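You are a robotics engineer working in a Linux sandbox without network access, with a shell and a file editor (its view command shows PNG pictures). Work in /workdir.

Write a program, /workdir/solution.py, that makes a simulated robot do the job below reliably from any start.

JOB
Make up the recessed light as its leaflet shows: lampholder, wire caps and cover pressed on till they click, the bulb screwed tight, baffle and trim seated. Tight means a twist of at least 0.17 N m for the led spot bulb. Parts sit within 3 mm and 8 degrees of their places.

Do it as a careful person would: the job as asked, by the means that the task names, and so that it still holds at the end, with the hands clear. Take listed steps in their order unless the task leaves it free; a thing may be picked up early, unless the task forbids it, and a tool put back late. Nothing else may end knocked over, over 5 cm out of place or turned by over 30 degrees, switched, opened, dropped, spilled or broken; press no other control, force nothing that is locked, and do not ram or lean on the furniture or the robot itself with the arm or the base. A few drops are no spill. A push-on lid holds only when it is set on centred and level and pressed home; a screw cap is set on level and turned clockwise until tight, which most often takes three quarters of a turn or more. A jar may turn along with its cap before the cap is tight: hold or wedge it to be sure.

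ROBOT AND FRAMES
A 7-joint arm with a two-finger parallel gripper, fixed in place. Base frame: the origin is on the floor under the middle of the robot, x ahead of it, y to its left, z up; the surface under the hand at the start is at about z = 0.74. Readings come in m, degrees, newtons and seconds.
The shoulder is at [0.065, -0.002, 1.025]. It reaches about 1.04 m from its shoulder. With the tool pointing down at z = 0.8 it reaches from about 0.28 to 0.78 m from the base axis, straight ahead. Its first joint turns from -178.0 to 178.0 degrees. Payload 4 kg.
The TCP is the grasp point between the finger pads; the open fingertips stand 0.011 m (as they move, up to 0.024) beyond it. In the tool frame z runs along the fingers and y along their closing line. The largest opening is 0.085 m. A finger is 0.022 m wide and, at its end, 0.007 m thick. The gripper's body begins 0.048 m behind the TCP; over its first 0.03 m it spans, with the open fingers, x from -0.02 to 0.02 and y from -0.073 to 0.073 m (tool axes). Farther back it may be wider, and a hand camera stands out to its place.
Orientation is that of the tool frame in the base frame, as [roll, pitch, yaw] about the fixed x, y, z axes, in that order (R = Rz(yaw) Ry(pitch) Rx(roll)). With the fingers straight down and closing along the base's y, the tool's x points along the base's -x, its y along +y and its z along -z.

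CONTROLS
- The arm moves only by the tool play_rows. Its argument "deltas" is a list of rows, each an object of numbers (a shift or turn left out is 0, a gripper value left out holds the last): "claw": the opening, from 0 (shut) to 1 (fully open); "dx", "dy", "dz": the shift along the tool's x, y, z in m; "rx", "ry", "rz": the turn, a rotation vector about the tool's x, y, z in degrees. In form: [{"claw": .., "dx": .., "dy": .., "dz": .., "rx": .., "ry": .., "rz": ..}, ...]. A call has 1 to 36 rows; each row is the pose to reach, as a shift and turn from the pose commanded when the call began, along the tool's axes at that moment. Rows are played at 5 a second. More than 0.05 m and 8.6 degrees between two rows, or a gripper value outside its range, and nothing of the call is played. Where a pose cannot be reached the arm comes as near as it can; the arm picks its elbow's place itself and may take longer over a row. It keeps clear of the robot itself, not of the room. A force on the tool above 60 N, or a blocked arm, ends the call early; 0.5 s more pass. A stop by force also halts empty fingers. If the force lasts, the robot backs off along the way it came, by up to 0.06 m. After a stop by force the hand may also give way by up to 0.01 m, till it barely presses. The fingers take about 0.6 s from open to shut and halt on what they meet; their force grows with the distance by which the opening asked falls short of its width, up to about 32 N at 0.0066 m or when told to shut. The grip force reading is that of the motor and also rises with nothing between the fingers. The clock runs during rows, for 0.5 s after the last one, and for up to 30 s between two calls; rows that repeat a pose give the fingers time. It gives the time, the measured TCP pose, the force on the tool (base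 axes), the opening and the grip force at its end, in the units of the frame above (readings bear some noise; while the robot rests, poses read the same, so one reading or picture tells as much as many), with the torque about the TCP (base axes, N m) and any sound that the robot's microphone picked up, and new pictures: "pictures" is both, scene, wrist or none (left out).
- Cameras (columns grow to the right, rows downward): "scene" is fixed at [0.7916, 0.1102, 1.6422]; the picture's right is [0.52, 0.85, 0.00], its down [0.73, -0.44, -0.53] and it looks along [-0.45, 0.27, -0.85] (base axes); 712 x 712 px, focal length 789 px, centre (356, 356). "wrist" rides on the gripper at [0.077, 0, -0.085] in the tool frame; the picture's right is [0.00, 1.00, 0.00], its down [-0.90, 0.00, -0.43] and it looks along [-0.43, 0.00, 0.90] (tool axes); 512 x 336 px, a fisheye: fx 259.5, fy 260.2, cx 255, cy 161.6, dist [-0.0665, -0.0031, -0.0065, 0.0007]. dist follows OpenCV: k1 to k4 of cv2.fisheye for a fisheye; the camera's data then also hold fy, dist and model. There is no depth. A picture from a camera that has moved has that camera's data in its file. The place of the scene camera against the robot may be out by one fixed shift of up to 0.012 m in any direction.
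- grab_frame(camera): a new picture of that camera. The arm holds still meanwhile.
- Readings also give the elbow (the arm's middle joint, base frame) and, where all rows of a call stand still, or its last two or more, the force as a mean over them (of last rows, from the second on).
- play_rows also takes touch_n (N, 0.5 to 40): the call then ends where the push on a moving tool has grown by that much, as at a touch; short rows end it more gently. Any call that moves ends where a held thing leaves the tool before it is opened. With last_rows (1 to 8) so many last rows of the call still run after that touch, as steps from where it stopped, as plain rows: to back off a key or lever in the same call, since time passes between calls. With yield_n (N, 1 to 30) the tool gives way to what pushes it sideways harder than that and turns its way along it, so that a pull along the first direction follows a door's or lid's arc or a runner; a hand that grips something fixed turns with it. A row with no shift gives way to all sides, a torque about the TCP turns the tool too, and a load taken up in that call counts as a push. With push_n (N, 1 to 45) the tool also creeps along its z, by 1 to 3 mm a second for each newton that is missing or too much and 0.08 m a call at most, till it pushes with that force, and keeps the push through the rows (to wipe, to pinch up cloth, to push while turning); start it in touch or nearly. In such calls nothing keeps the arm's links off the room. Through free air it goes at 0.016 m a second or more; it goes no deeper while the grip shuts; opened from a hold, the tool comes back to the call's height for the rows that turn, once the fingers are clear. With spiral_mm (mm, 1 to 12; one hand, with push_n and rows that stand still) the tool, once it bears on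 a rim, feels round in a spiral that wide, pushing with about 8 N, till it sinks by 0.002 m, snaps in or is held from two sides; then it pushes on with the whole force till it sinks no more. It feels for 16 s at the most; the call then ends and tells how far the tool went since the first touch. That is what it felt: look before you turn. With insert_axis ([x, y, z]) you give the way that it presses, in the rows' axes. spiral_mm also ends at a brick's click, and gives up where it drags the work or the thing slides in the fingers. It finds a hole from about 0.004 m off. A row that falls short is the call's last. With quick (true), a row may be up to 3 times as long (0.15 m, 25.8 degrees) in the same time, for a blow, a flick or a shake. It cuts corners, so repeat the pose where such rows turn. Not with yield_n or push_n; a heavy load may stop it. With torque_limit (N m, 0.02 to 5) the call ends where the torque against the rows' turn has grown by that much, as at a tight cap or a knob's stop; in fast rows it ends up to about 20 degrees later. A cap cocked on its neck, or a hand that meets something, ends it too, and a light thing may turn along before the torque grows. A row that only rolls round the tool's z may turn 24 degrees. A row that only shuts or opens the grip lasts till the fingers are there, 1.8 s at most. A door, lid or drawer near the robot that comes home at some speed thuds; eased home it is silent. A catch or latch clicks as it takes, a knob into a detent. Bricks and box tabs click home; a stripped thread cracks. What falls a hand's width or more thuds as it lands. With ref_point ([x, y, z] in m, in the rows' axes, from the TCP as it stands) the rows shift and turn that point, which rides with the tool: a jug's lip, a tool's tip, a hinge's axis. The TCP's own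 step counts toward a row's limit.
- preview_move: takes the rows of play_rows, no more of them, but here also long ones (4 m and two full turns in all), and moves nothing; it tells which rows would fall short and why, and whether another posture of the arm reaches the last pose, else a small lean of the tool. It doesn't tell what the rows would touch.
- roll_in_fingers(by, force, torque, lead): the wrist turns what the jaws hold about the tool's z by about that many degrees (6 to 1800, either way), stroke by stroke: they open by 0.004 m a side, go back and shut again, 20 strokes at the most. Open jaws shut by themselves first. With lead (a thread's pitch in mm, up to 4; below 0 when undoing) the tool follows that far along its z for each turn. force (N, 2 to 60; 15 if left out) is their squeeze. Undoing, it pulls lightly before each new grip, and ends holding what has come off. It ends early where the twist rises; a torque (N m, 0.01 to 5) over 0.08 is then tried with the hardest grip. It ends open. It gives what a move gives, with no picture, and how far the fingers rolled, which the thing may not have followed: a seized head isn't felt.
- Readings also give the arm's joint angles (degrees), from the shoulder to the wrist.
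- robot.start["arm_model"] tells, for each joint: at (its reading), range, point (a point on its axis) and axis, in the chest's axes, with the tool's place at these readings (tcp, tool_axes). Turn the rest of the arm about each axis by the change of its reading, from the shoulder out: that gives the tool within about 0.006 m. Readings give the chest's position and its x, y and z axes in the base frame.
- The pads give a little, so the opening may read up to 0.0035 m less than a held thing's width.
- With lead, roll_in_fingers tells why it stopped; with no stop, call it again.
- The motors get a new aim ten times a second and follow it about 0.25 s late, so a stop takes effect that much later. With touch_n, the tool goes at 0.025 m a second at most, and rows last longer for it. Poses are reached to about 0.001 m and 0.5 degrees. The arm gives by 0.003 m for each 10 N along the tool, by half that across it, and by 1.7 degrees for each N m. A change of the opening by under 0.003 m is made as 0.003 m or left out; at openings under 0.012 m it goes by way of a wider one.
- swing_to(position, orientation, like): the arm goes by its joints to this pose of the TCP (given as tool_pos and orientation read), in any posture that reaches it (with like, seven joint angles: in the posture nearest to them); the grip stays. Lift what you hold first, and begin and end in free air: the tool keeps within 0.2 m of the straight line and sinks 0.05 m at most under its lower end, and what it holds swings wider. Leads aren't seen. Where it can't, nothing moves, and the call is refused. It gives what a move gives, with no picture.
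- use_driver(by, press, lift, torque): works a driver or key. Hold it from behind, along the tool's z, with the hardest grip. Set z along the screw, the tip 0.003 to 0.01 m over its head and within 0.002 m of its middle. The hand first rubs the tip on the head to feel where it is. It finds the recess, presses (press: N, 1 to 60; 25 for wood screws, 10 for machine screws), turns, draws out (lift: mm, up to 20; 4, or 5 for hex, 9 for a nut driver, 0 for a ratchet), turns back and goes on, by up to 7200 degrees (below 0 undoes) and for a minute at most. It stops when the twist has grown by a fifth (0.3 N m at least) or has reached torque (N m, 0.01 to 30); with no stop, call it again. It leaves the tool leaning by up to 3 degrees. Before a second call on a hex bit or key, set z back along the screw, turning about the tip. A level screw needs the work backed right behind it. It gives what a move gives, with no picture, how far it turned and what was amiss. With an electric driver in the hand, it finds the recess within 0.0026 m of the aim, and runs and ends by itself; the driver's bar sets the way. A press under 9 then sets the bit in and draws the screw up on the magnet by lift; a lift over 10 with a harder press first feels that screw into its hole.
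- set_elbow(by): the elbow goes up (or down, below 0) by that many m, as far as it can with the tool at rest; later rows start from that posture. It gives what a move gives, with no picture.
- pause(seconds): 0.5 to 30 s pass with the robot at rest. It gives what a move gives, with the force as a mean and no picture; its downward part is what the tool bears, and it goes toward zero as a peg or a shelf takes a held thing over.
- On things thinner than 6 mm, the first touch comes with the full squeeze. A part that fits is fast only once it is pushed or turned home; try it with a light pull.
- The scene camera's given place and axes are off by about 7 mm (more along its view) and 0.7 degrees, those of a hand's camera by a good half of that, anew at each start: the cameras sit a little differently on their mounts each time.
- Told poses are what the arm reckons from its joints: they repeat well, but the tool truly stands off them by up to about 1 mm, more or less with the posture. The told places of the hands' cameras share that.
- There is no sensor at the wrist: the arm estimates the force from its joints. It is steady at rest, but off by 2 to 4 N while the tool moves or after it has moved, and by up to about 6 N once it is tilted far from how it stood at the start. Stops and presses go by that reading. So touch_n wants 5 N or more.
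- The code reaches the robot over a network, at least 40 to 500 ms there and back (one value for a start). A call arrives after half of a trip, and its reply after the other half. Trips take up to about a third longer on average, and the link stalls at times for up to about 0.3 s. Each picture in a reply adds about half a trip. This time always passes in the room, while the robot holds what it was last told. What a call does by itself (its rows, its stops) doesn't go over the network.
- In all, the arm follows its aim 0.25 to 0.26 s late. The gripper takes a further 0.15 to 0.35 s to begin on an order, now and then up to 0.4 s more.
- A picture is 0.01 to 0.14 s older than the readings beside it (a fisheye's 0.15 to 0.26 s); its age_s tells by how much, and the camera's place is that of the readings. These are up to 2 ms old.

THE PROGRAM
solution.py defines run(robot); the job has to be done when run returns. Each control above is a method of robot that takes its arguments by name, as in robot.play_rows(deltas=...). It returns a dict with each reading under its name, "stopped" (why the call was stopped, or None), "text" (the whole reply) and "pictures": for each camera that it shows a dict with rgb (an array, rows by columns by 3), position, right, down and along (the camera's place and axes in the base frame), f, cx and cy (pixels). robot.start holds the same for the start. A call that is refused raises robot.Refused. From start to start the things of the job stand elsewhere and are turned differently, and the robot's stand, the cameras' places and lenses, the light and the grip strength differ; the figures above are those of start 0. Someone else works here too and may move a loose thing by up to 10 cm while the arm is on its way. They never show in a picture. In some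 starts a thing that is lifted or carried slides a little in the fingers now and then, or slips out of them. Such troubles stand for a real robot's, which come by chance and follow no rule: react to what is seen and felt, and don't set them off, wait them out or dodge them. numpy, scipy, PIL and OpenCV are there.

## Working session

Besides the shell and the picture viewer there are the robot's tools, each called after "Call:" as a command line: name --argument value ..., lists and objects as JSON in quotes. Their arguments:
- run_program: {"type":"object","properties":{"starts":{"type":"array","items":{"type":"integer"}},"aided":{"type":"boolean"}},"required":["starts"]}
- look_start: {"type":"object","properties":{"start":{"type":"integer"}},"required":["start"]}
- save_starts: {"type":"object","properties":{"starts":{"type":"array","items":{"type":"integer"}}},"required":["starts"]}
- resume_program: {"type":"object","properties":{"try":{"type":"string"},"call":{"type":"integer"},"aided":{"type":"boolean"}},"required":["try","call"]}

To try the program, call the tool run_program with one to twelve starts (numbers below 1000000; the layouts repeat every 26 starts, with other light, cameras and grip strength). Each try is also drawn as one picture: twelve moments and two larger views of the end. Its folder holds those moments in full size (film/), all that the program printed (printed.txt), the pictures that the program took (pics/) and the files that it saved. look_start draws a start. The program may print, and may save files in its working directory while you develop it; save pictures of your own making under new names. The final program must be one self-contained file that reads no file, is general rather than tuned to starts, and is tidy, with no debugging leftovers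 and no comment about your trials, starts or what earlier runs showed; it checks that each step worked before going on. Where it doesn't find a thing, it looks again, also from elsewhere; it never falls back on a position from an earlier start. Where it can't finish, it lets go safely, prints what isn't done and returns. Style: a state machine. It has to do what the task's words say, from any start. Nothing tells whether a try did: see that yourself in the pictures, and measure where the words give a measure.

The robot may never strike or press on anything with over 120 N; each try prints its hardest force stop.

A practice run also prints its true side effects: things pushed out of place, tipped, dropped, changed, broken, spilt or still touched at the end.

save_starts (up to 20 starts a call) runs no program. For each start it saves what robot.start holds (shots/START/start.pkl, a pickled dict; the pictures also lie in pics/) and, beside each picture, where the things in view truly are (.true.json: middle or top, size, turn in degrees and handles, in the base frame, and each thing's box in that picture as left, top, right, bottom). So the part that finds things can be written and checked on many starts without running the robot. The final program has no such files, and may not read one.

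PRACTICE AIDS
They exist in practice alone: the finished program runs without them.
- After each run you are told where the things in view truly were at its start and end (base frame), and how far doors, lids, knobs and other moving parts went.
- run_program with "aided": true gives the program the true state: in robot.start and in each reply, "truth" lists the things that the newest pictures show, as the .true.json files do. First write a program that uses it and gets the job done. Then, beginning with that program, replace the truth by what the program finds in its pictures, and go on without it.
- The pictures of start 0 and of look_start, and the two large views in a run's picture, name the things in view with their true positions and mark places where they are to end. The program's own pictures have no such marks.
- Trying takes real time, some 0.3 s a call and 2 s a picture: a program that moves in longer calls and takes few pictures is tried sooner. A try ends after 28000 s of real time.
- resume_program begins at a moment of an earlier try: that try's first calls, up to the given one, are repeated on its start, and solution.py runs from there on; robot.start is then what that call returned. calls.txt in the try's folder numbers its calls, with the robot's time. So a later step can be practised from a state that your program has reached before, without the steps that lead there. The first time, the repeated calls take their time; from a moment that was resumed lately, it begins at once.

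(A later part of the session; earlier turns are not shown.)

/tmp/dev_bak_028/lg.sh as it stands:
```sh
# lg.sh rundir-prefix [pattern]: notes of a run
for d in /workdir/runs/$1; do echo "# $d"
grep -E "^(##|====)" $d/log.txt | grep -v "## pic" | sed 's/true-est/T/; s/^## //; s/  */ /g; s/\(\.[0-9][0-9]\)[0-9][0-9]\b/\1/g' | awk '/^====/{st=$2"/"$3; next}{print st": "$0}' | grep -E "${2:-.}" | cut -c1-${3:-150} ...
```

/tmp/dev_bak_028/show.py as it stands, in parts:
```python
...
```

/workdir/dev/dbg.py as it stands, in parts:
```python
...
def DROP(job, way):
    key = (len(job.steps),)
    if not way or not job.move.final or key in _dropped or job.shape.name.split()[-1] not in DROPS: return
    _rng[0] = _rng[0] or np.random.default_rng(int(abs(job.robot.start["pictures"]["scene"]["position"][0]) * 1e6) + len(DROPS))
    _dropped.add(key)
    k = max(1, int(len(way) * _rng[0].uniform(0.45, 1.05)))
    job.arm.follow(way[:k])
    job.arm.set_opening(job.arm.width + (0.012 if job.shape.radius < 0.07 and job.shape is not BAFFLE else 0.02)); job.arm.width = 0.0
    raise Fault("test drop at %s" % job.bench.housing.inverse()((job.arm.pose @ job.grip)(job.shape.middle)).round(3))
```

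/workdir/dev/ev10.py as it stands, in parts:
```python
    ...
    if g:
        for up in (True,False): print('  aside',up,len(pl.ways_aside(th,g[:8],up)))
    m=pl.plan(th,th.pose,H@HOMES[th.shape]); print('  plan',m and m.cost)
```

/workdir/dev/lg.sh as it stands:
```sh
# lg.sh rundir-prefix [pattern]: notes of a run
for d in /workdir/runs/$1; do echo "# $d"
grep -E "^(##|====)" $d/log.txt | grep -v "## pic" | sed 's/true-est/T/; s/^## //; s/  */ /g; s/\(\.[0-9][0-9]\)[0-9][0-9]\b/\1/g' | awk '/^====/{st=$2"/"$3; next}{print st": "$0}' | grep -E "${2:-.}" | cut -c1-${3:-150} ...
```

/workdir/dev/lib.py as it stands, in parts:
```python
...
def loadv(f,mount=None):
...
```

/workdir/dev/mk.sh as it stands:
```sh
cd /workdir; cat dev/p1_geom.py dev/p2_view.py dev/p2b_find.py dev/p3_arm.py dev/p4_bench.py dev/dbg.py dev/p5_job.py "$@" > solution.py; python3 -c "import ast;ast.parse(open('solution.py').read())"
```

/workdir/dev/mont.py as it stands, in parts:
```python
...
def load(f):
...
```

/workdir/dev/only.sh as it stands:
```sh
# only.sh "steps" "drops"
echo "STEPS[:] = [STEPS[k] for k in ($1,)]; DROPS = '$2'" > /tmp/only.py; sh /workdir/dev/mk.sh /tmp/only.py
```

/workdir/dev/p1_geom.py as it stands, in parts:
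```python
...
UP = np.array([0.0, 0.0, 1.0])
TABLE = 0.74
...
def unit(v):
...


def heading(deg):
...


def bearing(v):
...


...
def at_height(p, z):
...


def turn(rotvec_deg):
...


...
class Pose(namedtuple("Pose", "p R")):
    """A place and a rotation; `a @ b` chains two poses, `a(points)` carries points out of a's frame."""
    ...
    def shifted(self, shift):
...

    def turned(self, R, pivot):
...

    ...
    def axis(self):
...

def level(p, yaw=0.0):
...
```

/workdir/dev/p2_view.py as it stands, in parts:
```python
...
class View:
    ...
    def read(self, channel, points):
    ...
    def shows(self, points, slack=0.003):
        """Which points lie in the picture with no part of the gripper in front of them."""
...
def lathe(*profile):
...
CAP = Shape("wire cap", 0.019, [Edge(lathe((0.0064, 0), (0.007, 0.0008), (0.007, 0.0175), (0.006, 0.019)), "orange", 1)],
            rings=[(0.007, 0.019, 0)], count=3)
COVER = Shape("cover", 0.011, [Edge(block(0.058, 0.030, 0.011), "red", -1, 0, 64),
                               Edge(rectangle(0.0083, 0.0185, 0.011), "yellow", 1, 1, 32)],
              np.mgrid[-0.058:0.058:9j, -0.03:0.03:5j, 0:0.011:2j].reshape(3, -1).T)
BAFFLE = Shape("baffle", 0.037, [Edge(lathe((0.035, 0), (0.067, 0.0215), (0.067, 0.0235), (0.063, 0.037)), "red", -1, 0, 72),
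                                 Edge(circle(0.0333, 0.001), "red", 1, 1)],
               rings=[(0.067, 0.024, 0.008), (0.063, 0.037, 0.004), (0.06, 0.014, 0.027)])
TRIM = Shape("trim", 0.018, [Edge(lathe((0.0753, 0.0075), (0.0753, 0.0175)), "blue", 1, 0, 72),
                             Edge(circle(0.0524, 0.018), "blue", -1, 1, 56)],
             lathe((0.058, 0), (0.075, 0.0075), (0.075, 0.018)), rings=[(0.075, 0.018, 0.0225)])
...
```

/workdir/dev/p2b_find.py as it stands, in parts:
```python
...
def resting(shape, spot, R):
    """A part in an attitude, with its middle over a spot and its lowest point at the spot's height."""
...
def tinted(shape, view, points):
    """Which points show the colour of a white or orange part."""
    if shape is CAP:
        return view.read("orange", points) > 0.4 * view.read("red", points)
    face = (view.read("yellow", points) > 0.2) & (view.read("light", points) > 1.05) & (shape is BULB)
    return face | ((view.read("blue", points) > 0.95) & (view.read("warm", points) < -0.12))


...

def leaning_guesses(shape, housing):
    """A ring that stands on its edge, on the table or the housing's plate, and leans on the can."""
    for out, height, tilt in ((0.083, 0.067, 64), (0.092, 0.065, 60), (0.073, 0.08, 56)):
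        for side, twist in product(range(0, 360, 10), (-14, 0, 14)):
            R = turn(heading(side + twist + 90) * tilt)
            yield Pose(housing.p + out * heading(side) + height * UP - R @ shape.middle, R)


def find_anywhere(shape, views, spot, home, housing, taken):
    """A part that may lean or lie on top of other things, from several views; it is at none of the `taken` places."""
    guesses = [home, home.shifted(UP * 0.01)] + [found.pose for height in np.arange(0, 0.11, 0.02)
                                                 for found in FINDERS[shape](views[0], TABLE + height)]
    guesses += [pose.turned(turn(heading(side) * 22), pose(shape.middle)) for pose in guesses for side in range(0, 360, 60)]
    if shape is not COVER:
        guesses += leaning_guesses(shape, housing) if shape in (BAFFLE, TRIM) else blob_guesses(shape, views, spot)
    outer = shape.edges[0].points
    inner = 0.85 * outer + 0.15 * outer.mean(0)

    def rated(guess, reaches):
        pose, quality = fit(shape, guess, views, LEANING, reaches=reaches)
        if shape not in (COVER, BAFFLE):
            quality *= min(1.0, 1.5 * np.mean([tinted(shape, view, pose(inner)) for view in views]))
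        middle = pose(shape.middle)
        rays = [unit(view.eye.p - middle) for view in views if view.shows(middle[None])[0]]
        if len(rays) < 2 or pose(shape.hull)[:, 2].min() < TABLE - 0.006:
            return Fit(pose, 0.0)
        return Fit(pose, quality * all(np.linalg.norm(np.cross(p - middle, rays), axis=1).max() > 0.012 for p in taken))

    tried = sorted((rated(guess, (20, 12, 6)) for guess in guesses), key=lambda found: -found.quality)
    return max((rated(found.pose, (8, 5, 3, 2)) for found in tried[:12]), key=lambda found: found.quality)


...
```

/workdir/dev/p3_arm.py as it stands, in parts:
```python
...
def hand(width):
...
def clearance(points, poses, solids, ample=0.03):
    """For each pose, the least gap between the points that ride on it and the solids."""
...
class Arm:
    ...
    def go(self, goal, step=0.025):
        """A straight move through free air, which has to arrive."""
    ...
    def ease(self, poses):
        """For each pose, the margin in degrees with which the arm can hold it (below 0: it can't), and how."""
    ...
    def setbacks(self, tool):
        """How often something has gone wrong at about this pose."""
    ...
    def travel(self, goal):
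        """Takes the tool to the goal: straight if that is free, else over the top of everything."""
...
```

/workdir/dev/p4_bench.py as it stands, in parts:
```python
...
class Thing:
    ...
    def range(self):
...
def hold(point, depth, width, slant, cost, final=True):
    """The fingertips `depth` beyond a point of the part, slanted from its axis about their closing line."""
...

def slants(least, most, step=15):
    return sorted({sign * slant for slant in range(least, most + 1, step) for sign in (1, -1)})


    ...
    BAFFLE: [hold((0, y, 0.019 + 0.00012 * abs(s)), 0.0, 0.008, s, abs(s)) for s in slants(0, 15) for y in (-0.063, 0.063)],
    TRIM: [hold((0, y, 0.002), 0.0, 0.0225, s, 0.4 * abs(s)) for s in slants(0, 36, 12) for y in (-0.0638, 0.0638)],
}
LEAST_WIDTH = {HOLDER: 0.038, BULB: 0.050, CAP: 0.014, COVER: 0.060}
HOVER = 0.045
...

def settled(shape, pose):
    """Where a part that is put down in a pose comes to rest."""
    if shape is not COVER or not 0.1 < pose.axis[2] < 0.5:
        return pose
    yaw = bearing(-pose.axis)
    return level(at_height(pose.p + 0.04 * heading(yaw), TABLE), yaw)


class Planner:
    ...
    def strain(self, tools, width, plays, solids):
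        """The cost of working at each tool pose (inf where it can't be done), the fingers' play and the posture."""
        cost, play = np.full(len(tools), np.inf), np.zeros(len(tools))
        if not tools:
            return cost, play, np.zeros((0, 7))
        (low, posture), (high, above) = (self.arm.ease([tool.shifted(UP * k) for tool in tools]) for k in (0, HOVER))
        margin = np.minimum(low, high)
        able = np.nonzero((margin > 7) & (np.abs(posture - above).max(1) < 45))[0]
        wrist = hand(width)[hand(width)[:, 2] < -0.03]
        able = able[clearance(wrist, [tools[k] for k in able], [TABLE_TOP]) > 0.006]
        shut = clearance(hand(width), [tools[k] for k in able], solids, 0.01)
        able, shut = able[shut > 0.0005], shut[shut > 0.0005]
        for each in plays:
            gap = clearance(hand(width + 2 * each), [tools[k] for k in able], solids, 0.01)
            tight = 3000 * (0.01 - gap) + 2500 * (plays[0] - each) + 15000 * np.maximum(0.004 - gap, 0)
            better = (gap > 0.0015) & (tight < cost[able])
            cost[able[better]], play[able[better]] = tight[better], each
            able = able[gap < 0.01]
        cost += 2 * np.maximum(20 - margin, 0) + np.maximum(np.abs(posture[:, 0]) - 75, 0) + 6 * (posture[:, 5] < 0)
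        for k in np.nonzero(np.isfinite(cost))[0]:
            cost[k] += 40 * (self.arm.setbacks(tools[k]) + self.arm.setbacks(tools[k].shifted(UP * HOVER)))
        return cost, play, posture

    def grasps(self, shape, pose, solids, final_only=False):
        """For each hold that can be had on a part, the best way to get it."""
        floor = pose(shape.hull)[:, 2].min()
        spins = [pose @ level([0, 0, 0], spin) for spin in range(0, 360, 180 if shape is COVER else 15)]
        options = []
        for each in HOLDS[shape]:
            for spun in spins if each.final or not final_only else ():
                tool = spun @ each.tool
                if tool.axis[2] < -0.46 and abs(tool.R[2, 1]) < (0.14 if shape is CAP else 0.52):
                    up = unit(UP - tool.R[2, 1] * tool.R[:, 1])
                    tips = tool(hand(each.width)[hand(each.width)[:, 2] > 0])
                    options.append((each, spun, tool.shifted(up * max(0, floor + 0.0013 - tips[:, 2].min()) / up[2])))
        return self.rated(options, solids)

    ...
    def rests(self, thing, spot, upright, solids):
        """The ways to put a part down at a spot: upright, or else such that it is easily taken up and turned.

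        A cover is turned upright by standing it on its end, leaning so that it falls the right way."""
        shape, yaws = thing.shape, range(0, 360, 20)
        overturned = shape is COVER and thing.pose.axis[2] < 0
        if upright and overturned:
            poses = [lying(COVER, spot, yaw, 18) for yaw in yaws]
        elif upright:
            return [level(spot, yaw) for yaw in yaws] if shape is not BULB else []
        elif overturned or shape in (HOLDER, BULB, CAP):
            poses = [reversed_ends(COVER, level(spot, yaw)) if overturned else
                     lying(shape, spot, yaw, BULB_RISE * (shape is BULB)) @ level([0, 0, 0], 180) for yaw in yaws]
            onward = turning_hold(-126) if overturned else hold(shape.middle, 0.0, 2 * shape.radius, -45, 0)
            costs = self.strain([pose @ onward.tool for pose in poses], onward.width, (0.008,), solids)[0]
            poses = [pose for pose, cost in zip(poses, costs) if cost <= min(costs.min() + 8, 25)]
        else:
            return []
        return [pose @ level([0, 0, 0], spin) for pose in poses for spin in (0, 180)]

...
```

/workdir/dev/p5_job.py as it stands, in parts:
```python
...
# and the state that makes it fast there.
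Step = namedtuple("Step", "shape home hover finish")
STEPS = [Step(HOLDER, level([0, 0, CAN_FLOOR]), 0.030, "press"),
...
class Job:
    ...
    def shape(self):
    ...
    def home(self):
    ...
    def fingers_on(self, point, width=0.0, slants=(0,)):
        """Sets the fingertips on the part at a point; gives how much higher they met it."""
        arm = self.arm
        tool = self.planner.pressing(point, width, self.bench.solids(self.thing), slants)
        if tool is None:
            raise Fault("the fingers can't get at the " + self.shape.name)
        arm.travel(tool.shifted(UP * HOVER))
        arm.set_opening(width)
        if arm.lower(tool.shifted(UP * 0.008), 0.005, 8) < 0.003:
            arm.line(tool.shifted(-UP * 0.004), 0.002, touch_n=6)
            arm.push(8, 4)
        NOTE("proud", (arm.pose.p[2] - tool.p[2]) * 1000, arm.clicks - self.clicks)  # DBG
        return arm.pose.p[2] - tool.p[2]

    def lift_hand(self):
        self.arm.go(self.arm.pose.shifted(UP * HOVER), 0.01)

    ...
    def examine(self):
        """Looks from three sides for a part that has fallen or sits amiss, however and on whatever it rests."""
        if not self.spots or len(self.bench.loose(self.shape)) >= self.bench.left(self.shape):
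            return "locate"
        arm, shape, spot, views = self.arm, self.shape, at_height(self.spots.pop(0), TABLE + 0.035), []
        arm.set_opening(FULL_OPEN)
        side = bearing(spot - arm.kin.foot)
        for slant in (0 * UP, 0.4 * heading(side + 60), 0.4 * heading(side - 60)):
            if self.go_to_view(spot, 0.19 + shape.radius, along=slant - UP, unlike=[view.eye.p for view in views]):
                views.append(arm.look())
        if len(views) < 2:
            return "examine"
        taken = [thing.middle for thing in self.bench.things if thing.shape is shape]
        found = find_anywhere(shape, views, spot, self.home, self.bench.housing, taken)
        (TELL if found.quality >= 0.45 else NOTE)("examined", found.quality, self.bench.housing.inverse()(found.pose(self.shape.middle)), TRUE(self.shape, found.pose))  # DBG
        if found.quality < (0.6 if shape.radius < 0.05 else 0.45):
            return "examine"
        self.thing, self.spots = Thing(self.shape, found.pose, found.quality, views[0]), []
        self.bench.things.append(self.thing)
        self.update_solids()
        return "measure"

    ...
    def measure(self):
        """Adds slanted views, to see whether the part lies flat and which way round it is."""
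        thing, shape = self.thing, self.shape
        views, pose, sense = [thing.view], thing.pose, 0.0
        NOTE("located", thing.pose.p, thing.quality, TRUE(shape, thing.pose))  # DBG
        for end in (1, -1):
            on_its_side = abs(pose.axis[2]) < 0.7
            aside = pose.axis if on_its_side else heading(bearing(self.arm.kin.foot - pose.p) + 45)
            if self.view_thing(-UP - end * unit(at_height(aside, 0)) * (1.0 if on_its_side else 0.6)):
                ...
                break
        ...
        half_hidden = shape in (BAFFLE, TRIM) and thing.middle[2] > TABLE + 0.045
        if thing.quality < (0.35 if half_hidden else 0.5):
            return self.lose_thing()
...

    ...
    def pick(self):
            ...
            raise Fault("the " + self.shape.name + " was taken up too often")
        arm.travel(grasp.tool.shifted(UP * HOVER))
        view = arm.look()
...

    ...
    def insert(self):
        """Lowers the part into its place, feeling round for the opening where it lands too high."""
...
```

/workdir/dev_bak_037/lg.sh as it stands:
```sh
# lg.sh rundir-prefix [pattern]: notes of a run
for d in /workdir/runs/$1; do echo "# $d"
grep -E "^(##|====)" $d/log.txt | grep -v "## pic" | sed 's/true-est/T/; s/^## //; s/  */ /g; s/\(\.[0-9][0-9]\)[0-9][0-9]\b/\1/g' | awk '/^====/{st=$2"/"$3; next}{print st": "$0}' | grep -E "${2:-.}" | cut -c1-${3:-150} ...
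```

```bash
cd /workdir && sh dev/lg.sh "038*" "!!" 150 | cut -c1-150 | awk '/^#/{n=0} n++<7'; grep -E "^(##|====)" runs/038_start114/log.txt | grep -v "## pic" | sed -n 14,50p | cut -c1-140; ls runs/038_start114/*.pkl | sed -n 11,18p
```

```text
# /workdir/runs/038_start112
baffle/carry: !! FAULT test drop at [-0.109 -0.059 0.119]
baffle/examine: !! examined 0.94 [-0.15 -0.07 0.01] T [ 1.5 -0.1 0.6] tilt 0/0.6 dyaw -83
# /workdir/runs/038_start113
baffle/carry: !! FAULT test drop at [-0.16 -0.048 0.1 ]
baffle/examine: !! examined 0.97 [-0.17 -0.04 0.01] T [ 1. -0.5 0.5] tilt 0/0.2 dyaw 137
# /workdir/runs/038_start114
baffle/carry: !! FAULT test drop at [-0.026 -0.022 0.12 ]
baffle/examine: !! examined 0.46 [-0.00 -0.00 0.09] T [-19.6 1. -0.3] tilt 22/8.3 dyaw 1
baffle/measure: !! not where it was 0.30 [0.43 0.49 0.83] T [-19.4 0.1 -0.3] tilt 22/8.3 dyaw 1
baffle/examine: !! examined 0.47 [ 0.00 -0.00 0.09] T [-20.9 1. 1.5] tilt 22/7.5 dyaw -0
baffle/measure: !! not where it was 0.31 [0.44 0.49 0.83] T [-20. 0.3 1.5] tilt 22/7.5 dyaw -0
baffle/examine: !! examined 0.63 [ 0.00 -0.02 0.09] T [-8.1 19.9 4.5] tilt 22/53.9 dyaw -16
# /workdir/runs/038_start115
baffle/carry: !! FAULT test drop at [-0.063 -0.058 0.12 ]
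baffle/examine: !! examined 0.99 [-0.078 -0.17 0.01] T [0.3 0.6 0.2] tilt 0/0.5 dyaw 65
# /workdir/runs/038_start116
baffle/carry: !! FAULT test drop at [-0.136 0.057 0.101]
baffle/examine: !! examined 0.95 [-0.16 0.02 0.02] T [-0.1 -0.2 1.9] tilt 15/14.5 dyaw 67
# /workdir/runs/038_start117
baffle/carry: !! FAULT test drop at [-0.033 -0.011 0.121]
baffle/examine: !! examined 0.55 [-0.00 -0.00 0.09] T [-0.1 -1.1 0.8] tilt 4/5.1 dyaw -126
# /workdir/runs/038_start118
baffle/carry: !! FAULT test drop at [-0.001 0. 0.131]
baffle/examine: !! examined 0.45 [ 0.00 -0.01 0.09] T [-1.4 -0.7 -3.7] tilt 11/7.7 dyaw -17
baffle/measure: !! not where it was 0.31 [0.29 0.49 0.83] T [-1.8 -0.5 -3.7] tilt 11/7.7 dyaw -17
baffle/examine: !! examined 0.48 [ 0.00 -0.01 0.093 ] T [-0.6 -0.6 -2. ] tilt 11/9.2 dyaw -17
# /workdir/runs/038_start119
baffle/carry: !! FAULT test drop at [-0.157 -0.057 0.069]
baffle/examine: !! examined 0.96 [-0.16 -0.06 0.01] T [ 0.3 0.6 -0.1] tilt 0/0.3 dyaw 35
# /workdir/runs/038_start120
baffle/carry: !! FAULT test drop at [-0.065 -0.061 0.119]
baffle/examine: !! examined 0.99 [-0.09 -0.18 0.01] T [0.4 0.2 1.4] tilt 0/0.5 dyaw -70
# /workdir/runs/038_start121
baffle/carry: !! FAULT test drop at [-0.07 -0.001 0.119]
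baffle/examine: !! examined 0.89 [-0.15 -0.02 0.01] T [ 0.3 -0.8 1.1] tilt 0/0.5 dyaw -129
baffle/insert: !! spiral 7.61
==== baffle carry
## way 12 0.1125
## !! FAULT test drop at [-0.026 -0.022  0.12 ]
==== baffle recover
==== baffle examine
## examined 0.3712 [ 0.0001 -0.0061  0.0876] true-est [-21.7   0.    8.4] tilt 22/10.5 dyaw -0
==== baffle examine
==== baffle locate
==== baffle search
==== baffle examine
## examined 0.3528 [-0.0027 -0.0012  0.0798] true-est [-23.1  -5.4  16.2] tilt 22/6.5 dyaw -0
==== baffle examine
## examined 0.4236 [-0.0037 -0.0014  0.0765] true-est [-22.3  -5.9  19.5] tilt 22/8.0 dyaw -0
==== baffle examine
## !! examined 0.4694 [-0.0006 -0.0083  0.0963] true-est [-19.6   1.   -0.3] tilt 22/8.3 dyaw 1
==== baffle measure
## located [0.4392 0.4943 0.818 ] 0.4694 true-est [-19.6   1.   -0.3] tilt 22/8.3 dyaw 1
## measured 0.3198 0.2903 sense  true-est [-19.3   0.2  -0.3] tilt 22/8.3 dyaw 1
## measured 0.3012 0.2625 sense  true-est [-19.4   0.1  -0.3] tilt 22/8.3 dyaw 1
## !! not where it was 0.3012 [0.4394 0.4979 0.8363] true-est [-19.4   0.1  -0.3] tilt 22/8.3 dyaw 1
==== baffle examine
## examined 0.3194 [-0.0013 -0.0004  0.0749] true-est [-24.6  -5.   21.1] tilt 22/10.9 dyaw -0
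==== baffle examine
==== baffle locate
==== baffle search
==== baffle examine
## examined 0.3583 [-0.0027 -0.0007  0.0792] true-est [-23.5  -5.7  16.8] tilt 22/6.1 dyaw -0
==== baffle examine
## examined 0.4172 [-0.0032 -0.0007  0.0754] true-est [-23.2  -6.2  20.6] tilt 22/9.0 dyaw 1
==== baffle examine
## !! examined 0.4798 [ 0.0003 -0.0073  0.0945] true-est [-20.9   1.    1.5] tilt 22/7.5 dyaw -0
==== baffle measure
## located [0.4406 0.4946 0.8162] 0.4798 true-est [-20.9   1.    1.5] tilt 22/7.5 dyaw -0
## measured 0.3259 0.3425 sense  true-est [-20.    0.4   1.5] tilt 22/7.5 dyaw -0
## measured 0.3110 0.3187 sense  true-est [-20.    0.3   1.5] tilt 22/7.5 dyaw -0
## !! not where it was 0.3110 [0.44   0.4977 0.8345] true-est [-20.    0.3   1.5] tilt 22/7.5 dyaw -0
==== baffle examine
runs/038_start114/v011_baffle_pick.pkl
runs/038_start114/v012_baffle_examine.pkl
runs/038_start114/v013_baffle_examine.pkl
runs/038_start114/v014_baffle_examine.pkl
runs/038_start114/v015_baffle_search.pkl
runs/038_start114/v016_baffle_search.pkl
runs/038_start114/v017_baffle_search.pkl
runs/038_start114/v018_baffle_search.pkl
```

```bash
cd /workdir && ls runs/038_start117/*exam* runs/038_start118/*exam* | xargs -n1 basename | head -12 | tr '\n' ' '; BARE=1 python3 dev/show.py 3 1 0 38/114:12,13,14 38/117:12,13,14 38/118:12,13,14
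```

```text
v012_baffle_examine.pkl v013_baffle_examine.pkl v014_baffle_examine.pkl v012_baffle_examine.pkl v013_baffle_examine.pkl v014_baffle_examine.pkl v017_baffle_examine.pkl v018_baffle_examine.pkl v019_baffle_examine.pkl 
```

View /tmp/m.png

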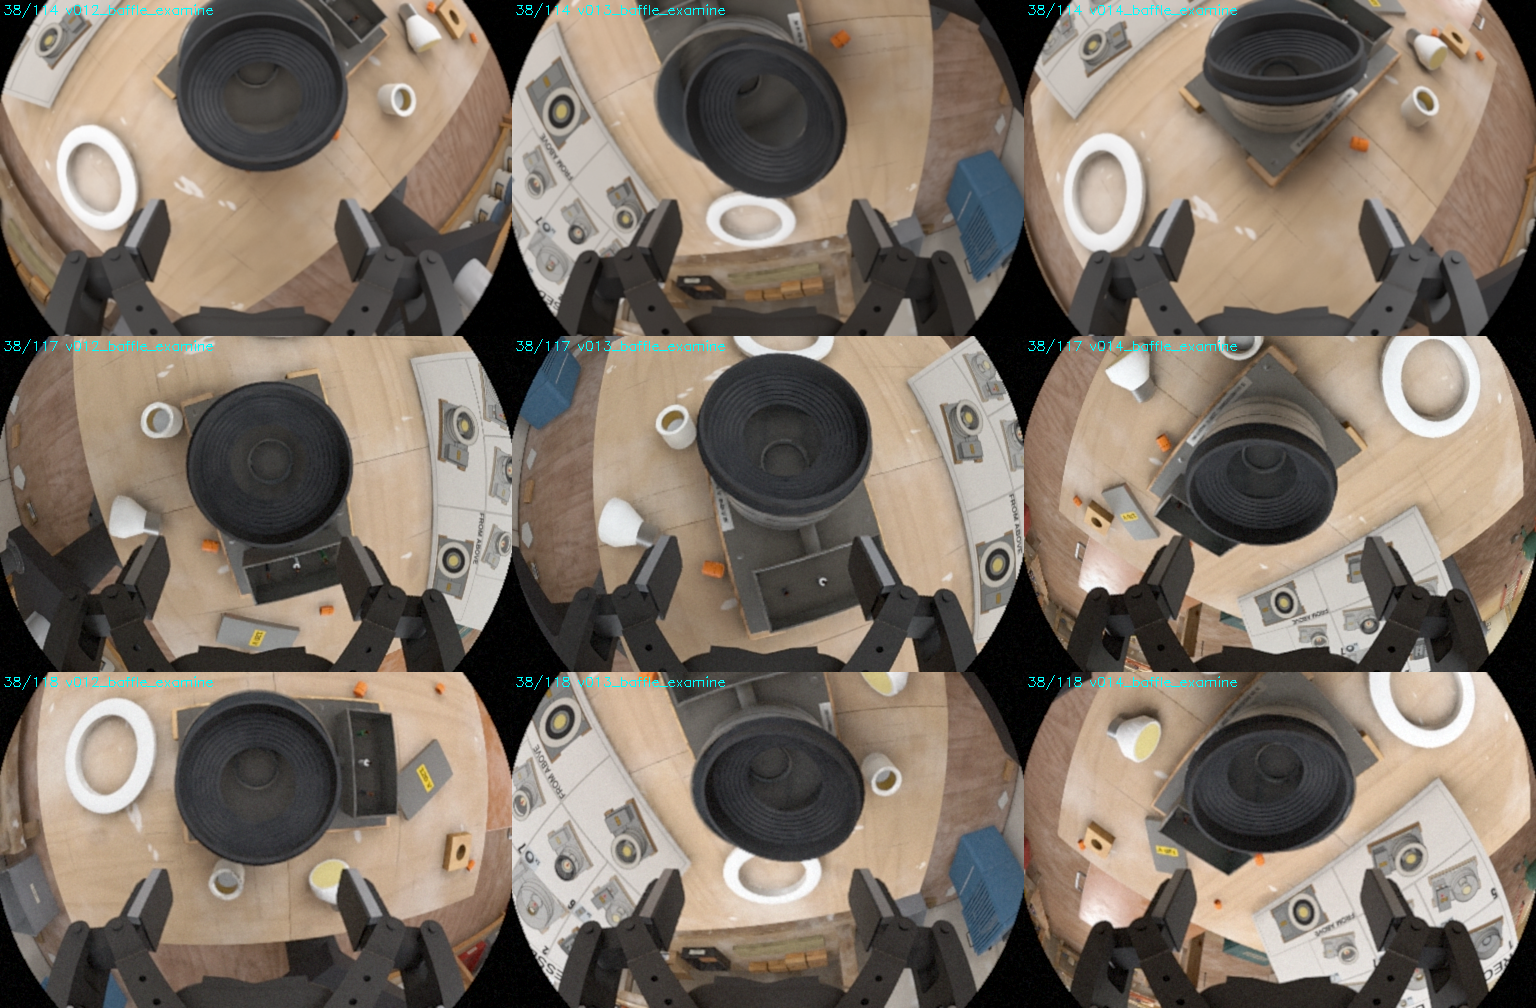

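```bash
cd /workdir && cat dev/ev9.py; python3 - <<'EOF'
f='dev/p2b_find.py'; s=open(f).read()
def rep(a,b,n=1):
    global s
    assert s.count(a)==n,(a,s.count(a)); s=s.replace(a,b)
rep('''def leaning_guesses(shape, housing):
    """A ring that stands on its edge, on the table or the housing's plate, and leans on the can."""
''','''def leaning_guesses(shape, housing, home):
    """A ring that lies askew in the can's mouth, or stands on its edge and leans on the can."""
    for side, tilt in product(range(0, 360, 30), (10, 20, 30, 42)):
        yield home.turned(turn(heading(side) * tilt), home(shape.middle) + UP * 0.055).shifted(UP * 0.0002 * tilt)
''')
rep("leaning_guesses(shape, housing) if","leaning_guesses(shape, housing, home) if")
open(f,'w').write(s)
EOF
PART=baffle python3 dev/ev9.py '038_start11[478]'
```

```text
import sys; sys.path.insert(0,'/workdir/dev')
from lib import *
SH={s.name.split()[-1]:s for s in FINDERS}
KEY = {'lampholder': 'lampholder', 'bulb': 'bulb', 'cap': 'cap', 'cover': 'cover', 'baffle': 'baffle', 'trim': 'ring'}
HOME={'lampholder':level([0,0,CAN_FLOOR]),'bulb':level([0,0,.049]),'cap':level([BOX_AT,0,.0405]),'cover':level([BOX_AT,0,.0535],90),'baffle':level([0,0,.0675]),'trim':level([0,0,.097])}
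only=os.environ.get('PART','')
for run in sorted(sum((glob.glob(f'/workdir/runs/{p}') for p in sys.argv[1:]),[])):
    fs=sorted(glob.glob(run+'/v*_examine.pkl')); seen={}
    for k in range(0,len(fs)-2,3):
        name=fs[k].split('_')[-2]; sh=SH[name]
        if only and name not in only: continue
        seen[name]=seen.get(name,0)+1
        if seen[name]>int(os.environ.get('N',3)): continue
        vs=[loadv(f) for f in fs[k:k+3]]; d=vs[0].d; H=Pose(*d['H'])
        A=sum(np.eye(3)-np.outer(v.eye.R[:,2],v.eye.R[:,2]) for v in vs)
        v=vs[0]; ray=v.eye.R@[0,-0.2,1]; spot=v.eye.p+ray*(TABLE+0.03-v.eye.p[2])/ray[2]
        taken=[Pose(p,R)(sh.middle) for n,p,R,fx in d['things'] if n==sh.name]
        t0=time.time(); f=find_anywhere(sh,vs,spot,H@HOME[name],H,taken); dt=time.time()-t0
        T=[t for v in vs for t in v.d['truth'] or [] if KEY[name] in t['name'] and all(np.linalg.norm(p-t['centre'])>0.012 for p in taken)]
        s='no truth'
        if T:
            t=min(T,key=lambda t:np.linalg.norm(f.pose(sh.middle)-t['centre']))
            s='true %s tilt %d err %s'%(H.inverse()(t['centre']).round(3),t['tilt'],((t['centre']-f.pose(sh.middle))*1000).round(0))
        print(run[14:],vs[0].name[:-12],'q %.2f tilt %.0f %.1fs'%(f.quality,angle_between(f.pose.axis,UP),dt),s,flush=True)
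038_start114 v012_baffle q 0.53 tilt 23 11.5s true [-0.015 -0.021  0.096] tilt 22 err [1. 0. 2.]
038_start114 v026_baffle q 0.55 tilt 24 11.8s true [-0.015 -0.021  0.096] tilt 22 err [ 0. -0.  1.]
038_start114 v029_baffle q 0.42 tilt 8 11.5s true [-0.015 -0.021  0.096] tilt 22 err [-22.  -6.  19.]
038_start117 v012_baffle q 0.56 tilt 5 11.2s true [-0.003 -0.004  0.091] tilt 4 err [-0. -1.  1.]
038_start118 v012_baffle q 0.46 tilt 8 10.7s true [ 0.    -0.012  0.091] tilt 11 err [-1. -1. -4.]
038_start118 v017_baffle q 0.46 tilt 10 12.0s true [ 0.    -0.012  0.091] tilt 11 err [-0. -1. -0.]
```

```bash
cd /workdir && cat > /tmp/d4.py <<'EOF'
import sys; sys.path.insert(0,'/workdir/dev')
from lib import *
pts=lathe((0.061,0.037),(0.055,0.02),(0.045,0.012))
def stat(v,pose):
    p=pose(pts); s=v.shows(p); r=v.read('red',p)[s]
    return np.percentile(r,[50,75,90]).round(2) if s.sum()>20 else None
for run in sorted(glob.glob('/workdir/runs/037_*'))+sorted(glob.glob('/workdir/runs/033_*')):
    fs=sorted(glob.glob(run+'/v*'))
    out=[]
    for f in [f for f in fs if 'lampholder_carry' in f or 'bulb_screw' in f or 'lampholder_calibrate' in f][1:4]:
        v=loadv(f); H=Pose(*pickle.load(open(fs[-1],'rb'))['H']); out.append(stat(v,H@level([0,0,.0675])))
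    out.append('|')
    for f in [f for f in fs if 'baffle_measure' in f or 'baffle_locate' in f][:2]:
        v=loadv(f); out.append(stat(v,Pose(*v.d['thing'])))
    print(run[-9:],*out)
for r in (114,117,118):
    for n in (12,13,14):
        v=loadv(f'/workdir/runs/038_start{r}/v{n:03d}_baffle_examine.pkl'); t=[t for t in v.d['truth'] if 'baffle' in t['name']][0]
        print(r,stat(v,level(np.array(t['centre'])-BAFFLE.middle)),end=' ')
    print()
EOF
python3 /tmp/d4.py
```

```text
_start100 [0.31 0.33 0.34] [0.32 0.45 0.65] [0.33 0.36 0.57] |
_start101 [0.35 0.43 0.95] [0.34 0.46 0.69] [0.33 0.37 0.6 ] |
_start102 [0.31 0.33 0.34] [0.29 0.34 0.61] [0.33 0.48 0.57] | [0.18 0.22 0.3 ] [0.18 0.23 0.33]
_start103 [0.34 0.4  0.76] [0.32 0.45 0.83] [0.35 0.38 0.56] | [0.17 0.24 0.27] [0.18 0.25 0.28]
_start104 [0.32 0.42 0.8 ] [0.31 0.44 0.76] [0.3  0.4  0.57] | [0.17 0.21 0.27] [0.21 0.27 0.51]
_start105 [0.33 0.35 0.36] [0.32 0.47 0.7 ] [0.35 0.39 0.69] | [0.18 0.22 0.28] [0.19 0.25 0.36]
_start106 [0.32 0.34 0.51] [0.29 0.37 0.64] [0.29 0.33 0.61] | [0.14 0.18 0.23] [0.2  0.24 0.64]
_start107 [0.34 0.38 0.68] [0.29 0.46 0.62] [0.25 0.29 0.92] | [0.19 0.24 0.27] [0.22 0.28 0.32]
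_start108 [0.33 0.34 0.35] [0.32 0.48 0.75] [0.32 0.34 0.57] | [0.18 0.25 0.28] [0.18 0.24 0.42]
_start109 [0.36 0.4  0.8 ] [0.33 0.42 0.69] [0.37 0.41 0.98] | [0.19 0.24 0.27] [0.22 0.27 0.33]
_start110 [0.33 0.38 0.92] [0.31 0.41 0.69] [0.31 0.36 0.9 ] |
_start111 [0.34 0.38 0.66] [0.3  0.35 0.65] [0.29 0.34 0.47] | [0.18 0.23 0.26] [0.2  0.27 0.31]
3_start17 [0.34 0.4  0.9 ] [0.32 0.51 0.91] [0.34 0.37 0.74] | [0.18 0.22 0.26] [0.2  0.26 0.27]
3_start18 [0.37 0.43 0.77] [0.32 0.41 0.72] [0.37 0.43 0.99] | [0.19 0.23 0.3 ] [0.22 0.28 0.32]
3_start19 [0.34 0.36 0.6 ] [0.31 0.4  0.54] [0.36 0.38 0.6 ] | [0.19 0.27 0.28] [0.2  0.27 0.37]
3_start20 [0.35 0.38 0.91] [0.32 0.42 0.65] [0.33 0.45 0.85] | [0.17 0.23 0.25] [0.22 0.27 0.3 ]
3_start21 [0.35 0.4  0.87] [0.29 0.4  0.72] [0.3  0.36 0.92] | [0.16 0.23 0.25] [0.21 0.27 0.41]
3_start24 [0.33 0.35 0.37] [0.34 0.6  0.89] [0.35 0.38 0.65] | [0.2  0.24 0.31] [0.18 0.24 0.32]
3_start27 [0.33 0.34 0.36] [0.31 0.48 0.76] [0.36 0.39 0.74] | [0.18 0.25 0.28] [0.19 0.25 0.41]
3_start30 [0.32 0.33 0.35] [0.31 0.53 0.86] [0.31 0.35 0.59] | [0.18 0.22 0.25] [0.17 0.24 0.3 ]
3_start33 [0.35 0.39 0.72] [0.3  0.37 0.72] [0.32 0.36 0.88] | [0.18 0.22 0.27] [0.2  0.26 0.31]
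3_start34 [0.35 0.37 0.69] [0.32 0.35 0.62] [0.3  0.35 0.52] | [0.19 0.25 0.28] [0.21 0.27 0.32]
3_start39 [0.36 0.47 0.96] [0.34 0.52 0.83] [0.33 0.45 0.99] | [0.2  0.26 0.3 ] [0.23 0.28 0.31]
3_start40 [0.31 0.33 0.39] [0.32 0.39 0.61] [0.36 0.58 0.69] | [0.19 0.25 0.3 ] [0.19 0.26 0.29]
114 [0.22 0.25 0.31] 114 [0.19 0.22 0.25] 114 [0.19 0.32 0.54] 
117 [0.19 0.24 0.27] 117 [0.2  0.23 0.26] 117 [0.18 0.23 0.29] 
118 [0.2  0.25 0.27] 118 [0.18 0.21 0.25] 118 [0.18 0.22 0.27] 
```

```bash
cd /workdir && python3 - <<'EOF'
def rep(a,b,n=1):
    global s
    assert s.count(a)==n,(a,s.count(a)); s=s.replace(a,b)
f='dev/p2b_find.py'; s=open(f).read()
rep('''    """Which points show the colour of a white or orange part."""
''','''    """Which points show the colour of a white, black or orange part."""
    if shape is BAFFLE:
        return view.read("red", points) < 0.28
''')
rep("        if shape not in (COVER, BAFFLE):\n            quality *=","        if shape is not COVER:\n            quality *=")
open(f,'w').write(s)

f='dev/p4_bench.py'; s=open(f).read()
rep('''def slants(least''','''def edge_hold(side):
    """A hold by the faces of a trim ring that stands on its edge."""
    straight = hold((0, 0, 0), 0.014, 0.0105, 0, 20, False)
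    return straight._replace(tool=Pose(np.array([0, -0.075 * side, 0.0128]), turn([90 * side, 0, 0])) @ straight.tool)


def slants(least''')
rep("for y in (-0.0638, 0.0638)],","for y in (-0.0638, 0.0638)]\n    + [edge_hold(side) for side in (1, -1)],")
rep('''def settled(shape, pose):
    """Where a part that is put down in a pose comes to rest."""
''','''def hover(tool):
    """The pose over a part that the hand comes from and goes back to, moving along its pads."""
    return tool.shifted(HOVER * unit(UP - tool.R[2, 1] * tool.R[:, 1]))


def settled(shape, pose):
    """Where a part that is put down in a pose comes to rest."""
    if shape is TRIM and pose.axis[2] < 0.9:
        return level(at_height(pose(shape.middle) - 0.025 * heading(bearing(pose.axis)), TABLE))
''')
rep('''        (low, posture), (high, above) = (self.arm.ease([tool.shifted(UP * k) for tool in tools]) for k in (0, HOVER))
''','''        hovers = [hover(tool) for tool in tools]
        (low, posture), (high, above) = self.arm.ease(tools), self.arm.ease(hovers)
''')
rep('''        shut = clearance(hand(width), [tools[k] for k in able], solids, 0.01)
        able, shut = able[shut > 0.0005], shut[shut > 0.0005]
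''','''        for poses in (tools, hovers):
            able = able[clearance(hand(width), [poses[k] for k in able], solids, 0.002) > 0.0005]
''')
rep("self.arm.setbacks(tools[k].shifted(UP * HOVER))","self.arm.setbacks(hovers[k])")
rep("(0.14 if shape is CAP else 0.52)","{CAP: 0.14, TRIM: 0.72}.get(shape, 0.52)")
rep('''        A cover is turned upright by standing it on its end, leaning so that it falls the right way."""''','''        A cover or trim ring that can't be laid flat is stood on its edge, leaning so that it falls the right way."""''')
rep('''        elif upright:
''','''        elif upright and shape is TRIM and thing.pose.axis[2] < 0.8:
            poses = [resting(TRIM, spot, turn(UP * yaw) @ turn([tilt, 0, 0])) for yaw in yaws for tilt in (0, 45)]
        elif upright:
''')
open(f,'w').write(s)

f='dev/p5_job.py'; s=open(f).read()
rep("self.arm.go(self.arm.pose.shifted(UP * HOVER), 0.01)","self.arm.go(hover(self.arm.pose), 0.01)")
rep("arm.travel(tool.shifted(UP * HOVER))","arm.travel(hover(tool))",3)
rep("arm.travel(grasp.tool.shifted(UP * HOVER))","arm.travel(hover(grasp.tool))")
rep("(0.6 if shape.radius < 0.05 else 0.45)","{BAFFLE: 0.38, COVER: 0.45, TRIM: 0.45}.get(shape, 0.6)")
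rep("(0.35 if half_hidden else 0.5)","(0.3 if half_hidden else 0.5)")
open(f,'w').write(s)
EOF
sed -i 's/hover finish/rise finish/; s/\.hover\b/.rise/g' dev/p5_job.py; grep -n "\.rise\b" dev/p5_job.py | grep -v "arm.rise"
python3 dev/ev10.py 036_start12 036_start8; PART=baffle python3 dev/ev9.py '038_start11[4678]'
```

```text
368:            goal = self.tool_for(self.move.place).shifted(UP * (self.steps[0].rise if move.final else 0.012))
403:        arm.go(arm.pose.shifted(UP * (step.rise - self.height_over(place))), 0.005)
036_start12 trim at [-0.0334  0.0407  0.0902] axis [-0.5866  0.6905  0.4233] r 0.63 foot [ 0.0808 -0.5785]
    lampholder [0.    0.    0.041] True
    bulb [0.    0.    0.072] True
    baffle [0.    0.    0.086] True
  grasps 2 [31, 31]
  free grasps 2
  spots 6
  aside True 0
  aside False 0
  plan 116.87112516462297
036_start8 trim at [-0.0421  0.0787  0.0665] axis [-0.414   0.7701  0.4854] r 0.69 foot [ 0.1837 -0.5773]
    leaflet [-0.03    0.197   0.1325] True
    lampholder [0.    0.    0.041] True
    bulb [0.    0.    0.072] True
    baffle [0.    0.    0.086] True
  grasps 2 [32, 32]
  free grasps 2
  spots 6
  aside True 0
  aside False 0
  plan 128.0586750496328
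038_start114 v012_baffle q 0.53 tilt 23 11.7s true [-0.015 -0.021  0.096] tilt 22 err [1. 0. 2.]
038_start114 v026_baffle q 0.55 tilt 24 12.1s true [-0.015 -0.021  0.096] tilt 22 err [ 0. -0.  1.]
038_start114 v029_baffle q 0.42 tilt 8 11.2s true [-0.015 -0.021  0.096] tilt 22 err [-22.  -6.  19.]
038_start116 v012_baffle q 0.96 tilt 14 11.8s true [-0.161  0.029  0.028] tilt 15 err [-0. -0.  2.]
038_start117 v012_baffle q 0.56 tilt 5 11.2s true [-0.003 -0.004  0.091] tilt 4 err [-0. -1.  1.]
038_start118 v012_baffle q 0.46 tilt 8 11.3s true [ 0.    -0.012  0.091] tilt 11 err [-1. -1. -4.]
038_start118 v017_baffle q 0.46 tilt 10 11.9s true [ 0.    -0.012  0.091] tilt 11 err [-0. -1. -0.]
```

```bash
cd /workdir && sed -i "s/for up in (True,False)/for up in ('upright','handy')/" dev/ev10.py && sed -i 's/uniform(0.45, 1.05)/uniform(0.55, 0.95)/' dev/dbg.py && sh dev/only.sh 6,7 trim
```

```text
(no output)
```

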